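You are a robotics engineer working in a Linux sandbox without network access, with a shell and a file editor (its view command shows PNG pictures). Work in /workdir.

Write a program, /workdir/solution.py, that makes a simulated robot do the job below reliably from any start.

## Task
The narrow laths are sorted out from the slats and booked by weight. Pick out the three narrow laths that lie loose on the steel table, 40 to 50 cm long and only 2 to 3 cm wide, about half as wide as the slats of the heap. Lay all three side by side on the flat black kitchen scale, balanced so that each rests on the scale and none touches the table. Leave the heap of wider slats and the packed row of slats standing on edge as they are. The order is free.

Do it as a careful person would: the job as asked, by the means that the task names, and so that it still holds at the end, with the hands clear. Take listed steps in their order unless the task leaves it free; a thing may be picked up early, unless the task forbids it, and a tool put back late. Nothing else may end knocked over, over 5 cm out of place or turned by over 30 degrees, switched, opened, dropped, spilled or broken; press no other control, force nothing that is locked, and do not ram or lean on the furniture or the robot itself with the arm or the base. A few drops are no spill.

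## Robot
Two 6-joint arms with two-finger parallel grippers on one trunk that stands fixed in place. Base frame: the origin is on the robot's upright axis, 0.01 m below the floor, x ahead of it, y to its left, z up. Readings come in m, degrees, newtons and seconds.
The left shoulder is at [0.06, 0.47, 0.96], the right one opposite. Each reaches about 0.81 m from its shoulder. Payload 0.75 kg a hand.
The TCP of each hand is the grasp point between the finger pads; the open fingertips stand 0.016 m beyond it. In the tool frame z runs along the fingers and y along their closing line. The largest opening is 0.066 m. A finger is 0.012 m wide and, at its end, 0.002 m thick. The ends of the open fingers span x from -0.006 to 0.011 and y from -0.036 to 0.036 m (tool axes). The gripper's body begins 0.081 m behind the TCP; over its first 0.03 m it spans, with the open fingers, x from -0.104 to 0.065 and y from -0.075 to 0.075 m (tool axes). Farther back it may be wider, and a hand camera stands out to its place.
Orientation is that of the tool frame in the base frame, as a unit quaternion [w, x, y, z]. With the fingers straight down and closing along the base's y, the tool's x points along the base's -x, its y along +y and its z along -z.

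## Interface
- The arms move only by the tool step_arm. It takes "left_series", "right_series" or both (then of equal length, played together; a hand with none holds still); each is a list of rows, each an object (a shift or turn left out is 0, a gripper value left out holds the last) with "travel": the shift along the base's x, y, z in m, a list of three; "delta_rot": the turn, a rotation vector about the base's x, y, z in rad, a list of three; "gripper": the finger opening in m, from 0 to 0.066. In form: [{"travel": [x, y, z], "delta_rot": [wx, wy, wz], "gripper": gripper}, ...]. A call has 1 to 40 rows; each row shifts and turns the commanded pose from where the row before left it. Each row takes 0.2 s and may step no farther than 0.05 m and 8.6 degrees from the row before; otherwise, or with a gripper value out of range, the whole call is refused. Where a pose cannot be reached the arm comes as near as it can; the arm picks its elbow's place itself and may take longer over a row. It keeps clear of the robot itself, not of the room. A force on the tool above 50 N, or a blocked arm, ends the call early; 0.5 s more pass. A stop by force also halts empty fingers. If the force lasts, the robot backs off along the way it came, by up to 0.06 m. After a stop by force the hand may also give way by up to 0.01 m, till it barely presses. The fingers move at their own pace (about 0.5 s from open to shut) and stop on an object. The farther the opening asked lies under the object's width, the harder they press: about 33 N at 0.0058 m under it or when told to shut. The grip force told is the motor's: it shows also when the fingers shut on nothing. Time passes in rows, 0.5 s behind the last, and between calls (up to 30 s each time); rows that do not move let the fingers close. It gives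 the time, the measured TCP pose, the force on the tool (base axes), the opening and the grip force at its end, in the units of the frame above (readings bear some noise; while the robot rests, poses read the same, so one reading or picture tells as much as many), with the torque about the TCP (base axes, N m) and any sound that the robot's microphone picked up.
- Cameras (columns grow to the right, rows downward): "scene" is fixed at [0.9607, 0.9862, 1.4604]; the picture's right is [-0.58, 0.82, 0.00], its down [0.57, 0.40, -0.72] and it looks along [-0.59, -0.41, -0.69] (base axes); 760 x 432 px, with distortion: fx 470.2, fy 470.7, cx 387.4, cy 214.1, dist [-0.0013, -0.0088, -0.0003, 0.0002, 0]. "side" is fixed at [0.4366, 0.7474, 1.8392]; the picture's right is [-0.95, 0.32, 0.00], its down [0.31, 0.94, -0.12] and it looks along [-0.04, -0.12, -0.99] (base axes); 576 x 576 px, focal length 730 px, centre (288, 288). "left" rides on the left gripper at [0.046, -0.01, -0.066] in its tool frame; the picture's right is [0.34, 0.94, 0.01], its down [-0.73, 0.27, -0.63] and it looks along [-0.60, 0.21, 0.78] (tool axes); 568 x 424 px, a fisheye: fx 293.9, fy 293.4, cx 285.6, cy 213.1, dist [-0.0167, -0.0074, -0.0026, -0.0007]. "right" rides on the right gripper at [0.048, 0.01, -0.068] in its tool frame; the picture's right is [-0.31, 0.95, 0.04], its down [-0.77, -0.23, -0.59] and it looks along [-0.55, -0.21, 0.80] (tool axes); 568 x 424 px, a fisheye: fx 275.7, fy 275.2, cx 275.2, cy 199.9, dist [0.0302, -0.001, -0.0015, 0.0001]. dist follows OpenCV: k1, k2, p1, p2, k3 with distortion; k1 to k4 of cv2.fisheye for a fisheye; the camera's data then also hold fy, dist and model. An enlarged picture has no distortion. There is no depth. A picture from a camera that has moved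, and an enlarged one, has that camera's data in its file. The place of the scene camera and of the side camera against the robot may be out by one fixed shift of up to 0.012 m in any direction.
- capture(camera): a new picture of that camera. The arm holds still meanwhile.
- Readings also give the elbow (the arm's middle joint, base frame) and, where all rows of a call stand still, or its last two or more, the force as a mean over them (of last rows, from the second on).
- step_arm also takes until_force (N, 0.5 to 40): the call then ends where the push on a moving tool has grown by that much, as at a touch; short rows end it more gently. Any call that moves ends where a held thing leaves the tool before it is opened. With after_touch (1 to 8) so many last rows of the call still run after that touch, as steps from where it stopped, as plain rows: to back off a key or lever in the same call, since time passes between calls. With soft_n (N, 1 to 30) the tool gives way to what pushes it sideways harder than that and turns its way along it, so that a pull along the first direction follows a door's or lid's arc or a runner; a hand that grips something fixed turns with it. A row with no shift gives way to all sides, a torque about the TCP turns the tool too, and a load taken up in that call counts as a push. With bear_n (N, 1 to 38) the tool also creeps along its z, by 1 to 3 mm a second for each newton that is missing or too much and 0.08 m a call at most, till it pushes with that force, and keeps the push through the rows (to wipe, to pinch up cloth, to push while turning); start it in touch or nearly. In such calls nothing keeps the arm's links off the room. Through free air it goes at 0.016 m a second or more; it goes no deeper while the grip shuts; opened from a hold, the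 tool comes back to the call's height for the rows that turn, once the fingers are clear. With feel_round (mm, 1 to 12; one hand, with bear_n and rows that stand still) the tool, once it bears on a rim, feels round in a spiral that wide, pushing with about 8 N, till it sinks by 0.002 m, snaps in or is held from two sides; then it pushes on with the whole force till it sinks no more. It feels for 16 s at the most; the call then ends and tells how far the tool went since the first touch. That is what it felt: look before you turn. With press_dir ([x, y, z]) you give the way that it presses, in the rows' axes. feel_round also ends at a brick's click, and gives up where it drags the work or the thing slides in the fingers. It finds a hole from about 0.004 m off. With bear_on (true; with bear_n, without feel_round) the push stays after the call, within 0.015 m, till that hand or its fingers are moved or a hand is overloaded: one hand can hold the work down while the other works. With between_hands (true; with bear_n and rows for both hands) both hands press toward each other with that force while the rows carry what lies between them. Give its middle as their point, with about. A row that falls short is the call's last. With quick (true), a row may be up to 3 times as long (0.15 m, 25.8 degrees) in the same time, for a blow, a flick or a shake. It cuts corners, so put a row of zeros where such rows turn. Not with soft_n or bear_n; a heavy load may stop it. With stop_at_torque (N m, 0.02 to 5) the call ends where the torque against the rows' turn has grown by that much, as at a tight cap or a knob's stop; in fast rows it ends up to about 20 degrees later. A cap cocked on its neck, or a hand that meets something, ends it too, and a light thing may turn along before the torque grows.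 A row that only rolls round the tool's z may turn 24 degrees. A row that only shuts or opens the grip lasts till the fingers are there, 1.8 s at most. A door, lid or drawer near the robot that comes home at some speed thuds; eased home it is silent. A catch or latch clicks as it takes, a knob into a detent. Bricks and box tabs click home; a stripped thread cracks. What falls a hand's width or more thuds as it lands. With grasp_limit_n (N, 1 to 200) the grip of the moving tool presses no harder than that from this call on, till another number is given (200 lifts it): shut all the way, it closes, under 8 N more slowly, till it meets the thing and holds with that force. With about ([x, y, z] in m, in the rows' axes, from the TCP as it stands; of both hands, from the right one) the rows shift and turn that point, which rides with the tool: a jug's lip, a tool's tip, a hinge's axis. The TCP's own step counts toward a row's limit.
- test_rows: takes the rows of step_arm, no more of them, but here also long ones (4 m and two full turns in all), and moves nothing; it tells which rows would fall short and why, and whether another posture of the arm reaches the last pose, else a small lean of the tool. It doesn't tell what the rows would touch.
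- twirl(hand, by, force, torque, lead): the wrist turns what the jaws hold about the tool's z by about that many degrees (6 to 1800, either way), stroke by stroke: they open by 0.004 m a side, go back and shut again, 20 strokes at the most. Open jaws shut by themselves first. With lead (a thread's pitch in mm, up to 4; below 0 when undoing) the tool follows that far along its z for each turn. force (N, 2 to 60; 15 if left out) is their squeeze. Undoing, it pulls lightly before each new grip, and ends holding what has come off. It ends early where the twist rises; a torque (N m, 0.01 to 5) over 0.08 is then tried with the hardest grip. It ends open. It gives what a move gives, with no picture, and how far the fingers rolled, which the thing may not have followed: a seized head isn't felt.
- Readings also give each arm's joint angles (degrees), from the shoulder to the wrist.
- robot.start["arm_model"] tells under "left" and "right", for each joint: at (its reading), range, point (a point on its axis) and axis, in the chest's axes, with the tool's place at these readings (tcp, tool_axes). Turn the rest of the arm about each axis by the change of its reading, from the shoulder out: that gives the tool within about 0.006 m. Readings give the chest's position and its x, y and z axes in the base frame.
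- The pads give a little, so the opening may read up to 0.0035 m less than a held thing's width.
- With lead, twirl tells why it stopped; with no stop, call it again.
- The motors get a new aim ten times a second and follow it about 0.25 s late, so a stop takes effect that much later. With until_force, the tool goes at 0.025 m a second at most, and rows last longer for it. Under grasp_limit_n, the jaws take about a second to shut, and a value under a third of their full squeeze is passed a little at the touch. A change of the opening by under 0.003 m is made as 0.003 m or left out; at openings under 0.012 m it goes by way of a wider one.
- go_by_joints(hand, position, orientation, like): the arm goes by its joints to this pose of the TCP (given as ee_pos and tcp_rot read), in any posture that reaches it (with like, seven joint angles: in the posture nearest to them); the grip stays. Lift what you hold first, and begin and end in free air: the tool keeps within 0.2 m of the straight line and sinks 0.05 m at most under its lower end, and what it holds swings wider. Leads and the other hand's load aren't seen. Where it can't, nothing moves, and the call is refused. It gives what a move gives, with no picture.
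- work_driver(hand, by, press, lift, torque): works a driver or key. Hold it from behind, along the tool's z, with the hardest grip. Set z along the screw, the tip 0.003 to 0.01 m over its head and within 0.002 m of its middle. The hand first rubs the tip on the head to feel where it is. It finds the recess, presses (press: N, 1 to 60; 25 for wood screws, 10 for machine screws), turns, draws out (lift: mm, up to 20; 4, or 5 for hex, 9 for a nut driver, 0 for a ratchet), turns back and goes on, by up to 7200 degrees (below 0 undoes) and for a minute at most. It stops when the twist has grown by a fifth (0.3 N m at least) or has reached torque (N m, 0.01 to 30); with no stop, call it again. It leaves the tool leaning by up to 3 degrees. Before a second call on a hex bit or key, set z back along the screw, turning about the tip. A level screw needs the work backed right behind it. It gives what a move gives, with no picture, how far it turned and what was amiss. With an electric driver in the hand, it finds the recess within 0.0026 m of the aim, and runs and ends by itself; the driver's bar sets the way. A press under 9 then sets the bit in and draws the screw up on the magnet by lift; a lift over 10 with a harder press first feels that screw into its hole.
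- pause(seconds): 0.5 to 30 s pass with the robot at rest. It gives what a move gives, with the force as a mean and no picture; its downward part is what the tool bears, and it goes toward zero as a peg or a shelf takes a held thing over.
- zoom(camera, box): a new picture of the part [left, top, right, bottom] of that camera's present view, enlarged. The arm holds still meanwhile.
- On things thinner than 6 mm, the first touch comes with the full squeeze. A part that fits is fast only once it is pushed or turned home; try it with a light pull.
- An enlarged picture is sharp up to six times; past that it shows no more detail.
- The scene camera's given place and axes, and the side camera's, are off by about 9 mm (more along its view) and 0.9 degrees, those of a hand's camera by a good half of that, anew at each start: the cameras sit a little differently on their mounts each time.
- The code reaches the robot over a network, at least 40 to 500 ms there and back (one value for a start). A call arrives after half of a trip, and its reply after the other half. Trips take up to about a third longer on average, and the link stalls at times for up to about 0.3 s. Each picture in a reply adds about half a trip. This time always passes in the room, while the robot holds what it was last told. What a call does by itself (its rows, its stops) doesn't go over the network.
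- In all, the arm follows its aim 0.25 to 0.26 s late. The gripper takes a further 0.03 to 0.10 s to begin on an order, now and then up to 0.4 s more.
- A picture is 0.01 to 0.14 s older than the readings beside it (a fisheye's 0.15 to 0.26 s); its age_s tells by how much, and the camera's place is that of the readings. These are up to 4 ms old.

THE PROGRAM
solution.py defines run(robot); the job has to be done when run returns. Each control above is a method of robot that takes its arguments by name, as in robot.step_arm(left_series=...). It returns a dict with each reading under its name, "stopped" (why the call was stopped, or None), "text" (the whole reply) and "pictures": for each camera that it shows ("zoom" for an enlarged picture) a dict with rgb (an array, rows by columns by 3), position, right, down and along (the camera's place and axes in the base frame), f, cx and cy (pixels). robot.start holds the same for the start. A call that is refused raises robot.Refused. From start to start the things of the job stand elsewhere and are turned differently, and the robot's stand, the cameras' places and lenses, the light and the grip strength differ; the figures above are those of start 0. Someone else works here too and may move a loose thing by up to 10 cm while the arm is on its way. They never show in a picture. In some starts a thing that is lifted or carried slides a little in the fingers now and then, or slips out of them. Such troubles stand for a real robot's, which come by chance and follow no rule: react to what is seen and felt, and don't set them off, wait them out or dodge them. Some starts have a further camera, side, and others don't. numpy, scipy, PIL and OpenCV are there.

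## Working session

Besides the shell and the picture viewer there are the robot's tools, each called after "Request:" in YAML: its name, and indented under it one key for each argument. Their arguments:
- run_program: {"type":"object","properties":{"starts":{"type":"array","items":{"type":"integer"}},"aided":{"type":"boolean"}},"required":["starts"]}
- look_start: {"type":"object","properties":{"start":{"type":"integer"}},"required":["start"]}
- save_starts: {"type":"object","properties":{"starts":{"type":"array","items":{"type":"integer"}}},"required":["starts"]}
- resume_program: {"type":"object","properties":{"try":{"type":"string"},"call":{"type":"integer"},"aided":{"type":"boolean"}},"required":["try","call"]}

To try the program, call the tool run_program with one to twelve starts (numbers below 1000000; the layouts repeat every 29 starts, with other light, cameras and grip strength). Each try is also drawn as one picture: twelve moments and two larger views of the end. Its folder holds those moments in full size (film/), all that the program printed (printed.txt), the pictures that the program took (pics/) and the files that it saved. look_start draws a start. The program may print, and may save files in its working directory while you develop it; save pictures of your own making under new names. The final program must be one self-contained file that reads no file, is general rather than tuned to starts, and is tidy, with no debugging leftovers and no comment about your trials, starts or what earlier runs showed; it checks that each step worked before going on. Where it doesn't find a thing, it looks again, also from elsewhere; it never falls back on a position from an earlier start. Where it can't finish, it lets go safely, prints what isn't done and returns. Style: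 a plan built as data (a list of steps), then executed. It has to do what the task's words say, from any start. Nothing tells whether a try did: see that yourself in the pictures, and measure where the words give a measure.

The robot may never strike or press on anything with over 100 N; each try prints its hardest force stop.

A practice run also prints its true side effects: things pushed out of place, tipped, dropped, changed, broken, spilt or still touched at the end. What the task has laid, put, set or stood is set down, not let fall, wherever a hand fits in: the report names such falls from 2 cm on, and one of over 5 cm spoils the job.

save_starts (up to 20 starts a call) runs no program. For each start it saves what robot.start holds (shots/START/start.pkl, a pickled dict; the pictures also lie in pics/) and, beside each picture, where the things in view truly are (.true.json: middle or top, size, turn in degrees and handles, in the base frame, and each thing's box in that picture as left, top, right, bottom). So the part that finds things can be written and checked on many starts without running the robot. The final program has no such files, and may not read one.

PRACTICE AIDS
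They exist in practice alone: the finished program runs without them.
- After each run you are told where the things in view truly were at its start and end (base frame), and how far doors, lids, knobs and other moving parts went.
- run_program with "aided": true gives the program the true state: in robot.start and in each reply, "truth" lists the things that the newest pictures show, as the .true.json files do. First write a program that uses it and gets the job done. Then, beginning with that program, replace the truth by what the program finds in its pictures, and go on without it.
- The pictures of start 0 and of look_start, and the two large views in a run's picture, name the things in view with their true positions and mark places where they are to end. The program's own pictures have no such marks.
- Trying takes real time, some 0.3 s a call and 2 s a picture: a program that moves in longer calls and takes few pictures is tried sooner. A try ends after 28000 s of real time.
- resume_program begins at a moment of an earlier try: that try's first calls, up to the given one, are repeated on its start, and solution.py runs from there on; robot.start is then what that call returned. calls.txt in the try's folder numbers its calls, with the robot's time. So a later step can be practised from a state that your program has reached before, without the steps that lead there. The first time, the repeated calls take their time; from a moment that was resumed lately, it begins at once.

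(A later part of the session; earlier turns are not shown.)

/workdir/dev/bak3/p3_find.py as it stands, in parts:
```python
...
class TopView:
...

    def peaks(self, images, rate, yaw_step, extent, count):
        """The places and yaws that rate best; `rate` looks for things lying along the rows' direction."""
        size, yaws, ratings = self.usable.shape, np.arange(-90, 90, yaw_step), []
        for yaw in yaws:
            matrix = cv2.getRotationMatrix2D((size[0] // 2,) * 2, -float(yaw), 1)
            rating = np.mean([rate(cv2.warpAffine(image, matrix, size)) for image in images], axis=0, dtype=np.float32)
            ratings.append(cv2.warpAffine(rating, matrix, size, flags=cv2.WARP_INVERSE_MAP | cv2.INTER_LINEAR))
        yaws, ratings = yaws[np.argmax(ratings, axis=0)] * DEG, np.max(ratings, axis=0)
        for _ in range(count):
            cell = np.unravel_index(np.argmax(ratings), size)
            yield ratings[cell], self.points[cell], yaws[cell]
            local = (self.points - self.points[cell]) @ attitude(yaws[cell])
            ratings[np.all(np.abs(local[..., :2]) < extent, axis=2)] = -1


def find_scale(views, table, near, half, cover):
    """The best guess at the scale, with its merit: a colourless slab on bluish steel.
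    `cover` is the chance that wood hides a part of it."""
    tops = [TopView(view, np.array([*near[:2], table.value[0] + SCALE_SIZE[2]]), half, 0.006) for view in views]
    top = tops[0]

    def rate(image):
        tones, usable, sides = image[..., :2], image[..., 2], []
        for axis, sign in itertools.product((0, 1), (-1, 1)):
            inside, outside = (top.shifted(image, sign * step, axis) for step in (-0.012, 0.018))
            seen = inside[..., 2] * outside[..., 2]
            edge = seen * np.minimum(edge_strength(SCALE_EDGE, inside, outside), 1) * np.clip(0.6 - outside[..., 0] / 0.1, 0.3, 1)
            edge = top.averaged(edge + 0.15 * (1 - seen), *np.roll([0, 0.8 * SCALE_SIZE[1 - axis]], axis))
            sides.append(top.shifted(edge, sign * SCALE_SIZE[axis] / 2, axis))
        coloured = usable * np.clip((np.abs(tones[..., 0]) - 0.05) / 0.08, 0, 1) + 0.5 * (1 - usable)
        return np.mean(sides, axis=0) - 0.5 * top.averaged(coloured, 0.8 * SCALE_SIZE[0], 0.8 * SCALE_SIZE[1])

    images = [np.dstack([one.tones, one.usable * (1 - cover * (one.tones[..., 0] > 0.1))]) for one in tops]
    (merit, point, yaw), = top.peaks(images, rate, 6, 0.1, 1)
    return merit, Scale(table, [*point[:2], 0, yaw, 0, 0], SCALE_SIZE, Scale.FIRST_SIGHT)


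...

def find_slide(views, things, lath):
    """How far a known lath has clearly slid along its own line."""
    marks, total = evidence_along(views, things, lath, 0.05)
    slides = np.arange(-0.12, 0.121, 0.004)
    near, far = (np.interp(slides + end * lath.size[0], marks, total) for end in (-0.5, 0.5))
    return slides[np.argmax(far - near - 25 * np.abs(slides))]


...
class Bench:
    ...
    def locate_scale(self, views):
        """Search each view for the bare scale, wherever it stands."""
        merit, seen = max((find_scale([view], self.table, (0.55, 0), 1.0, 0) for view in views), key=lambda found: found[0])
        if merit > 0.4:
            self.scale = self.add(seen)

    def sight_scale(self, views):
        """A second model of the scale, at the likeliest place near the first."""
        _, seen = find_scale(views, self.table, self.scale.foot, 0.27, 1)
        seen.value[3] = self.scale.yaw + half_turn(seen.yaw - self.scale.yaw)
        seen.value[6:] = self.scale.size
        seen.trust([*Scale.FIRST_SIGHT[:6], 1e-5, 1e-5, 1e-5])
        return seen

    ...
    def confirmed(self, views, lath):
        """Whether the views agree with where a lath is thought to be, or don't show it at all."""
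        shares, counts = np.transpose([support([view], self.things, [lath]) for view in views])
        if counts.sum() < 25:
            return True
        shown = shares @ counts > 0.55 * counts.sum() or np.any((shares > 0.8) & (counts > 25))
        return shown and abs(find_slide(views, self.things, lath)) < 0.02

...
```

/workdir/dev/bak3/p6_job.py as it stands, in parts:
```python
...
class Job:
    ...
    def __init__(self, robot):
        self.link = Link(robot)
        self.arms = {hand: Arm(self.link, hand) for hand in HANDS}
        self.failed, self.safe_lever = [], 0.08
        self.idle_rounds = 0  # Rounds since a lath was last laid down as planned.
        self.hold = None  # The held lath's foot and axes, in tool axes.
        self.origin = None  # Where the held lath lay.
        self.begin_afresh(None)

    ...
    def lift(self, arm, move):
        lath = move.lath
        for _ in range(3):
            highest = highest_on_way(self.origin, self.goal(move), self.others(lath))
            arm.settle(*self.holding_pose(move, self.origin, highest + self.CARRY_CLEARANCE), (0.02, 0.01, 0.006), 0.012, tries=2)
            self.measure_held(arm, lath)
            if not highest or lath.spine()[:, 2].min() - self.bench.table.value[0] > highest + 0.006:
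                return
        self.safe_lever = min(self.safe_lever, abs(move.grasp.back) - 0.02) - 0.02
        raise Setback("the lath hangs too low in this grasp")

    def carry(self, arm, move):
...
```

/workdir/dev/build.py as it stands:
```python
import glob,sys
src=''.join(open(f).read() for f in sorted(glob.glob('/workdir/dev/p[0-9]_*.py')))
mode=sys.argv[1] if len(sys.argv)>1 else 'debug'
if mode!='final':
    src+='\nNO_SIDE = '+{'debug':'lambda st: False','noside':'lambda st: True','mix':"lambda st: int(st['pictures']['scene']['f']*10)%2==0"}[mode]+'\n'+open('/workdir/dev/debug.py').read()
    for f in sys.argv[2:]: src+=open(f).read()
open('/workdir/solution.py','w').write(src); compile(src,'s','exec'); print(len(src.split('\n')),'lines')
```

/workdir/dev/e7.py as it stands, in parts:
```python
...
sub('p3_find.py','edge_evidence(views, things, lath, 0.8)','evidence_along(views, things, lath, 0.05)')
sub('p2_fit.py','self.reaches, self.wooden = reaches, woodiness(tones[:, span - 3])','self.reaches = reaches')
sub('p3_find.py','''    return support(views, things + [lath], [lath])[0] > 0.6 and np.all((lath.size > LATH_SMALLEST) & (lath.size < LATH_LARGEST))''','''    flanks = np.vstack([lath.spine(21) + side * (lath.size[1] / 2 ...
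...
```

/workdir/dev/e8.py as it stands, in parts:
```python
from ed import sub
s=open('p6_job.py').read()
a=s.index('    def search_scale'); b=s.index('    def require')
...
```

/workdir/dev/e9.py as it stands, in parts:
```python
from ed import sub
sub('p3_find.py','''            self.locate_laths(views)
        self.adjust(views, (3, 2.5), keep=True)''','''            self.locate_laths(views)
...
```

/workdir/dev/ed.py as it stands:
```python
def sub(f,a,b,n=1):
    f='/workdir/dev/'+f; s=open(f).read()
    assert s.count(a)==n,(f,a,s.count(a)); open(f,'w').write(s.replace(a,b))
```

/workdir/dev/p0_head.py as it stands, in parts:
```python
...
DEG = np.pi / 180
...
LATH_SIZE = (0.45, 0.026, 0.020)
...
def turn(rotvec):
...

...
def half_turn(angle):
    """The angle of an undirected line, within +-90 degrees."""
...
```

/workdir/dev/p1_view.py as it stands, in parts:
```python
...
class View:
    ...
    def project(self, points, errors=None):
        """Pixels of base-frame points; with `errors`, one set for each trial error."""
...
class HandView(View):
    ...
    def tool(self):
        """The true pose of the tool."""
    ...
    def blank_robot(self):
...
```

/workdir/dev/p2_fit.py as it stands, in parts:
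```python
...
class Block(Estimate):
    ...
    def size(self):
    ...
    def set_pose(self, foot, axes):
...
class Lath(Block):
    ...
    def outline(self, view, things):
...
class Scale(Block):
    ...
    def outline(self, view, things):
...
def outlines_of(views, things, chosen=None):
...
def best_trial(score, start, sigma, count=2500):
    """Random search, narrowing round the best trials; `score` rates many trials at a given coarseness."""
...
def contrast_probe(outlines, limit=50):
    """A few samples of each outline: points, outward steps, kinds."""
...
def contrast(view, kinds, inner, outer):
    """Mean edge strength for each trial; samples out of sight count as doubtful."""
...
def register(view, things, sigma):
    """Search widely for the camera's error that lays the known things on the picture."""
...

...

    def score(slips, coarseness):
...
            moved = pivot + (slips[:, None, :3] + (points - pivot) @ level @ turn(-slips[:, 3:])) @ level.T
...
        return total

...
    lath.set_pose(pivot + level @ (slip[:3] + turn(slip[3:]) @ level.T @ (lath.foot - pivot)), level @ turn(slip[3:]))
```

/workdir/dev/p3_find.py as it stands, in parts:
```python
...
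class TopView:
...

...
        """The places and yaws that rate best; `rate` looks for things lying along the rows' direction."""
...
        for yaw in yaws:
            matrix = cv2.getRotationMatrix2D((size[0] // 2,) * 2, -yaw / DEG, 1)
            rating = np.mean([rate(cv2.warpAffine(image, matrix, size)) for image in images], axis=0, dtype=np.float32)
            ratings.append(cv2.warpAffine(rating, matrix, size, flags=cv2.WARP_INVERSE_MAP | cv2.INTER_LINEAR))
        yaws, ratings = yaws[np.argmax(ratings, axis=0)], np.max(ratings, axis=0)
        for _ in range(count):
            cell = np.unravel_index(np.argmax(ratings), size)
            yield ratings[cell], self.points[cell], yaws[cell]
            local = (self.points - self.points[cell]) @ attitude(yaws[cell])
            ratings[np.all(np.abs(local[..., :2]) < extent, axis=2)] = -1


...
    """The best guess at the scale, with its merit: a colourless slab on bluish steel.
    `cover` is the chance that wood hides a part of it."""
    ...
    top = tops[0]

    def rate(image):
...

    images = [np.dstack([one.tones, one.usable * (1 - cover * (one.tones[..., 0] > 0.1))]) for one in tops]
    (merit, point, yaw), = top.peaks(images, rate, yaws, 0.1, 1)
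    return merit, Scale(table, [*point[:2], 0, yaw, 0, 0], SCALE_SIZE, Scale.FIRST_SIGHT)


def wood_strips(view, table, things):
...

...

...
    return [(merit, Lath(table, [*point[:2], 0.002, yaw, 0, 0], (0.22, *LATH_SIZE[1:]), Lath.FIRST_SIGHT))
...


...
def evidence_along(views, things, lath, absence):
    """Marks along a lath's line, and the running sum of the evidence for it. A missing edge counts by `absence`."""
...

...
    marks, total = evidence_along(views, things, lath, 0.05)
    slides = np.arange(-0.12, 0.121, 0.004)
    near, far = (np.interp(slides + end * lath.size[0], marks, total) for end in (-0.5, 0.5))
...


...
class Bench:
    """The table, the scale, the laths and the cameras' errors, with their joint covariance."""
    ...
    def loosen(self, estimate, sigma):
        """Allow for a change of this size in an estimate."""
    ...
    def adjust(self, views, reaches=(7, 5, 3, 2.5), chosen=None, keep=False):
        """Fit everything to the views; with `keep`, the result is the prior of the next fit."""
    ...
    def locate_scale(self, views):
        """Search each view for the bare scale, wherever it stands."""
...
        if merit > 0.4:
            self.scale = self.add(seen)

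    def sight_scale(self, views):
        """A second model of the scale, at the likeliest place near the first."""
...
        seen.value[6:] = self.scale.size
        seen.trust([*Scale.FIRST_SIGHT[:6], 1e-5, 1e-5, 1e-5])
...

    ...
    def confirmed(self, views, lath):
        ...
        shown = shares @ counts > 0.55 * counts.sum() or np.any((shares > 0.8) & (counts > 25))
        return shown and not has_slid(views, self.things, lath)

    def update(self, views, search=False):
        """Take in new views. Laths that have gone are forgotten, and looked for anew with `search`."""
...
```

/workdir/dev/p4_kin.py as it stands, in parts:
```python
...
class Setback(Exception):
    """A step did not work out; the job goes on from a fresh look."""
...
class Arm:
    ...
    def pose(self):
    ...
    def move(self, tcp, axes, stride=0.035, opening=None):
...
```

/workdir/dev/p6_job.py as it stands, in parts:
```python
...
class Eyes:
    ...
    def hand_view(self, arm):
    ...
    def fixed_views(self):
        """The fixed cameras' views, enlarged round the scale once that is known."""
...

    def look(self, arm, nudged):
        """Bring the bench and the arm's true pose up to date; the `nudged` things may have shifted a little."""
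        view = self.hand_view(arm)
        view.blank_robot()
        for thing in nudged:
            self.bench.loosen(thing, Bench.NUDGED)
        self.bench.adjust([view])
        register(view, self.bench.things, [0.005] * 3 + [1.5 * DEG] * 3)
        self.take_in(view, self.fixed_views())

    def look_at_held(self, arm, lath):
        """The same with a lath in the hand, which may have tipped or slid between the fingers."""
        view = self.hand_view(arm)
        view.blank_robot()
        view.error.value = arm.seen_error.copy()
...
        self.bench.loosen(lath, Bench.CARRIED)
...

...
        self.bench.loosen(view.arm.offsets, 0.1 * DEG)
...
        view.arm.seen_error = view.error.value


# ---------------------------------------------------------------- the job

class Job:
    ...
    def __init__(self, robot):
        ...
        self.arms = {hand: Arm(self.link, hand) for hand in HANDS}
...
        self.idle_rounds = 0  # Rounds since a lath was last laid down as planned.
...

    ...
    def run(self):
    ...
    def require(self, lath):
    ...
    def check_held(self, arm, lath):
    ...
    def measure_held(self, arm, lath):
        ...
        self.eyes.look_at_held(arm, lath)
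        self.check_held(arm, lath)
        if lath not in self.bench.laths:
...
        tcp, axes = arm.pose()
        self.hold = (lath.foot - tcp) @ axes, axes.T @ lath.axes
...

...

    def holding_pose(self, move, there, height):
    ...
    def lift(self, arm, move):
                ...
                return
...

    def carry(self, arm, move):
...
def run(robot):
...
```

View /workdir/dev/v.png

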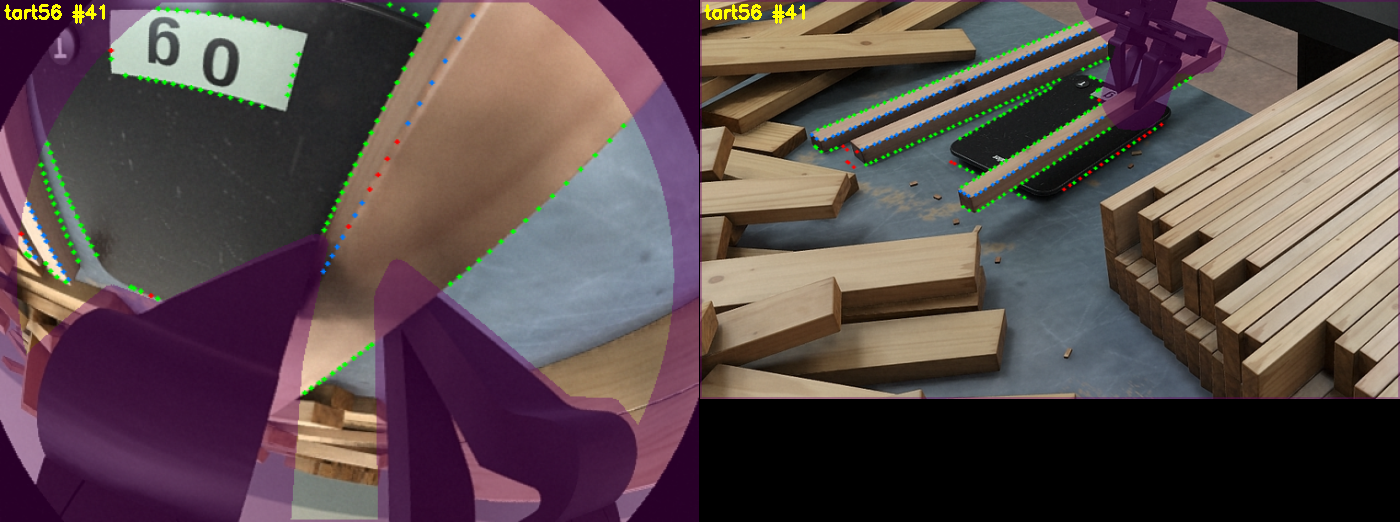

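```bash
cd /workdir/dev; mkdir -p bak3; cp p*.py debug.py bak3/; python - <<'E'
from ed import sub
# slide margin
sub('p3_find.py','''def find_slide(views, things, lath):
    """How far a known lath has clearly slid along its own line."""
    marks, total = evidence_along(views, things, lath, 0.05)
    slides = np.arange(-0.12, 0.121, 0.004)
    near, far = (np.interp(slides + end * lath.size[0], marks, total) for end in (-0.5, 0.5))
    return slides[np.argmax(far - near - 25 * np.abs(slides))]
''','''def has_slid(views, things, lath):
    """Whether a known lath clearly lies elsewhere along its own line."""
    marks, total = evidence_along(views, things, lath, 0.05)
    slides = np.arange(-0.12, 0.121, 0.004)
    near, far = (np.interp(slides + end * lath.size[0], marks, total) for end in (-0.5, 0.5))
    merit = far - near - 25 * np.abs(slides)
    return merit.max() > merit[np.abs(slides) < 0.018].max() + 1.2
''')
sub('p3_find.py','shown and abs(find_slide(views, self.things, lath)) < 0.02','shown and not has_slid(views, self.things, lath)')
# yaw range
sub('p3_find.py','def peaks(self, images, rate, yaw_step, extent, count):','def peaks(self, images, rate, yaws, extent, count):')
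sub('p3_find.py','''        size, yaws, ratings = self.usable.shape, np.arange(-90, 90, yaw_step), []
''','''        size, ratings = self.usable.shape, []
''')
sub('p3_find.py','(size[0] // 2,) * 2, -float(yaw), 1)','(size[0] // 2,) * 2, -yaw / DEG, 1)')
sub('p3_find.py','yaws[np.argmax(ratings, axis=0)] * DEG,','yaws[np.argmax(ratings, axis=0)],')
sub('p3_find.py','def find_scale(views, table, near, half, cover):','def find_scale(views, table, near, half, yaws, cover):')
sub('p3_find.py','top.peaks(images, rate, 6, 0.1, 1)','top.peaks(images, rate, yaws, 0.1, 1)')
sub('p3_find.py','''    return [(merit, Lath(table, [*point[:2], 0.002, yaw, 0, 0], (0.22, *LATH_SIZE[1:]), Lath.FIRST_SIGHT))
            for merit, point, yaw in top.peaks([np.dstack([wood, top.usable])], rate, 3, (0.3, 0.022), 4) if merit > 0.35]
''','''    peaks = top.peaks([np.dstack([wood, top.usable])], rate, np.arange(-90, 90, 3) * DEG, (0.3, 0.022), 4)
    return [(merit, Lath(table, [*point[:2], 0.002, yaw, 0, 0], (0.22, *LATH_SIZE[1:]), Lath.FIRST_SIGHT))
            for merit, point, yaw in peaks if merit > 0.35]
''')
sub('p3_find.py','''        merit, seen = max((find_scale([view], self.table, (0.55, 0), 1.0, 0) for view in views), key=lambda found: found[0])
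''','''        guesses = [find_scale([view], self.table, (0.55, 0), 1.0, np.arange(-90, 90, 6) * DEG, 0) for view in views]
        merit, seen = max(guesses, key=lambda guess: guess[0])
''')
sub('p3_find.py','''        _, seen = find_scale(views, self.table, self.scale.foot, 0.27, 1)
        seen.value[3] = self.scale.yaw + half_turn(seen.yaw - self.scale.yaw)
''','''        _, seen = find_scale(views, self.table, self.scale.foot, 0.27, self.scale.yaw + np.arange(-36, 37, 6) * DEG, 1)
''')
# held lath search over all views
s=open('p2_fit.py').read()
s+='''

def find_slip(views, lath, pivot):
    """Search widely for how a held lath has tipped or shifted about the fingertips."""
    probes = [(outline.view, *contrast_probe([outline], 80)) for outline in outlines_of(views, [lath])]
    probes, level = [probe for probe in probes if len(probe[1]) > 10], lath.axes

    def score(slips, coarseness):
        total = np.zeros(len(slips))
        for view, points, steps, kinds in probes:
            moved = pivot + (slips[:, None, :3] + (points - pivot) @ level @ turn(-slips[:, 3:])) @ level.T
            total += contrast(view, kinds, *(view.project(moved + way * coarseness * steps) for way in (-0.5, 0.5)))
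        return total

    slip = best_trial(score, np.zeros(6), np.array([1e-4, 0.001, 0.003, 1 * DEG, 5 * DEG, 0.7 * DEG]), 1500)
    lath.set_pose(pivot + level @ (slip[:3] + turn(slip[3:]) @ level.T @ (lath.foot - pivot)), level @ turn(slip[3:]))
'''
open('p2_fit.py','w').write(s)
s=open('p6_job.py').read()
a=s.index('    def look(self, arm, nudged):'); b=s.index('# ---------------------------------------------------------------- the job')
s=s[:a]+'''    def look(self, arm, nudged):
        """Bring the bench and the arm's true pose up to date; the `nudged` things may have shifted a little."""
        view = self.hand_view(arm)
        view.blank_robot()
        for thing in nudged:
            self.bench.loosen(thing, Bench.NUDGED)
        self.bench.adjust([view])
        register(view, self.bench.things, [0.005] * 3 + [1.5 * DEG] * 3)
        self.take_in(view, self.fixed_views())

    def look_at_held(self, arm, lath):
        """The same with a lath in the hand, which may have tipped or slid between the fingers."""
        view = self.hand_view(arm)
        view.blank_robot()
        view.error.value = arm.seen_error.copy()
        (tcp, axes), fixed = view.tool(), self.fixed_views()
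        find_slip([view, *fixed], lath, tcp + 0.008 * axes[:, 2])
        self.bench.loosen(lath, Bench.CARRIED)
        self.take_in(view, fixed)

    def take_in(self, view, fixed):
        self.bench.loosen(view.arm.offsets, 0.1 * DEG)
        self.bench.update([view, *fixed])
        view.arm.seen_error = view.error.value


'''+s[b:]
open('p6_job.py','w').write(s)
sub('p6_job.py','self.failed, self.safe_lever = [], 0.08','self.failed, self.safe_lever = [], 0.045')
sub('p6_job.py','''        self.check_held(arm, lath)
        self.require(lath)
        tcp, axes = arm.pose()
        self.hold = (lath.foot - tcp) @ axes, axes.T @ lath.axes
''','''        self.check_held(arm, lath)
        if lath not in self.bench.laths:
            raise self.weak_grasp("the lath does not show where the fingers should hold it")
        tcp, axes = arm.pose()
        self.hold = (lath.foot - tcp) @ axes, axes.T @ lath.axes
        if not -15 * DEG < np.arcsin(self.hold[1][2, 0]) < 42 * DEG:
            raise self.weak_grasp("the lath has tipped too far between the fingers")

    def weak_grasp(self, reason):
        """A setback after which laths are taken nearer their middles."""
        self.safe_lever = max(self.safe_lever - 0.02, 0.01)
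        return Setback(reason)
''')
sub('p6_job.py','''        self.safe_lever = min(self.safe_lever, abs(move.grasp.back) - 0.02) - 0.02
        raise Setback("the lath hangs too low in this grasp")
''','''        raise self.weak_grasp("the lath hangs too low in this grasp")
''')
E
grep -n "find_slide" *.py; python - <<'E'
import subprocess
print(subprocess.run("OMP_NUM_THREADS=1 python replay.py 009_start50 | sed -E 's/\\[ *[0-9]{3}\\.[^]]*\\]//; s/ cpu[0-9.]+//; s/ t +[0-9]+ / /; s/  +/ /g' | grep -E '^lift|^carry|GONE|Setback|Error|Trace' | head -24",shell=True,capture_output=True,text=True,cwd='/workdir/dev').stdout)
E
```

```text
e4.py:31:def find_slide(views, things, lath):
e4.py:44:        return abs(find_ends(views, self.things, thing, thing.size[0] - 0.003, thing.size[0] + 0.003, 25)[0]) < 0.02''','''        return thing is self.scale or abs(find_slide(views, self.things, thing)) < 0.02''')
e6.py:38:        return shown and abs(find_slide(views, self.things, lath)) < 0.02
t30.py:4:_fs=G['find_slide']; OUT=[]
t30.py:12:G['find_slide']=fs
lift # 35 F15 l r0.525 z 54 w21.4 tab+2 A ( 36 133 36 -3.8) p-0.2 r-1.6 TRUE ( 38 133 37 -4.0) tilt 2
carry # 43 F22 l r0.531 z 58 w21.4 tab+1 A ( -38 66 40 0.5) p-0.2 r-2.8 TRUE ( -37 67 39 0.0) tilt 2
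lift # 75 F20 r r0.464 z 69 w27.5 tab+0 B ( -56 -132 30 -11.2) p 8.0 r 5.4 TRUE ( -56 -134 30 -11.0) tilt 10
Setback at lift: the lath has tipped too far between the fingers
lift #127 F18 r r0.462 z 59 w27.5 tab+1 B ( -54 -135 30 -11.6) p 4.9 r 5.5 TRUE ( -62 -136 28 -13.0) tilt 9
Setback at lift: the lath has tipped too far between the fingers
lift #174 F20 r r0.466 z 65 w27.5 tab+0 B ( -55 -134 31 -10.1) p 8.4 r 5.9 TRUE ( -54 -136 31 -10.0) tilt 10
Setback at lift: the lath has tipped too far between the fingers
lift #224 F17 r r0.456 z 60 w27.5 tab+1 B ( -54 -136 29 -9.2) p 6.1 r 5.3 TRUE ( -59 -137 28 -10.0) tilt 9
Setback at lift: the lath has tipped too far between the fingers
lift #266 F20 r r0.474 z 61 w27.5 tab+1 B ( -56 -138 29 -10.8) p 7.8 r 5.5 TRUE ( -56 -139 28 -11.0) tilt 9
Setback at lift: the lath has tipped too far between the fingers
Traceback (most recent call last):
```

```bash
cd /workdir/dev; OMP_NUM_THREADS=1 python replay.py 009_start50 | tail -5 | cut -c1-200; python - <<'E'
from ed import sub
sub('p6_job.py','''        self.hold = (lath.foot - tcp) @ axes, axes.T @ lath.axes
        if not -15 * DEG < np.arcsin(self.hold[1][2, 0]) < 42 * DEG:
            raise self.weak_grasp("the lath has tipped too far between the fingers")
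''','''        if not -15 * DEG < np.arcsin(axes[:, 2] @ lath.axes[:, 0]) < 42 * DEG:
            raise self.weak_grasp("the lath has tipped too far between the fingers")
        self.hold = (lath.foot - tcp) @ axes, axes.T @ lath.axes
''')
E
python build.py debug
```

```text
  File "/workdir/dev/p0_head.py", line 70, in sample
    values = cv2.remap(image, grid, None, cv2.INTER_LINEAR, borderValue=(outside,) * 4)
cv2.error: OpenCV(4.12.0) /io/opencv/modules/imgproc/src/imgwarp.cpp:1703: error: (-215:Assertion failed) !_map1.empty() in function 'remap'


1748 lines
```

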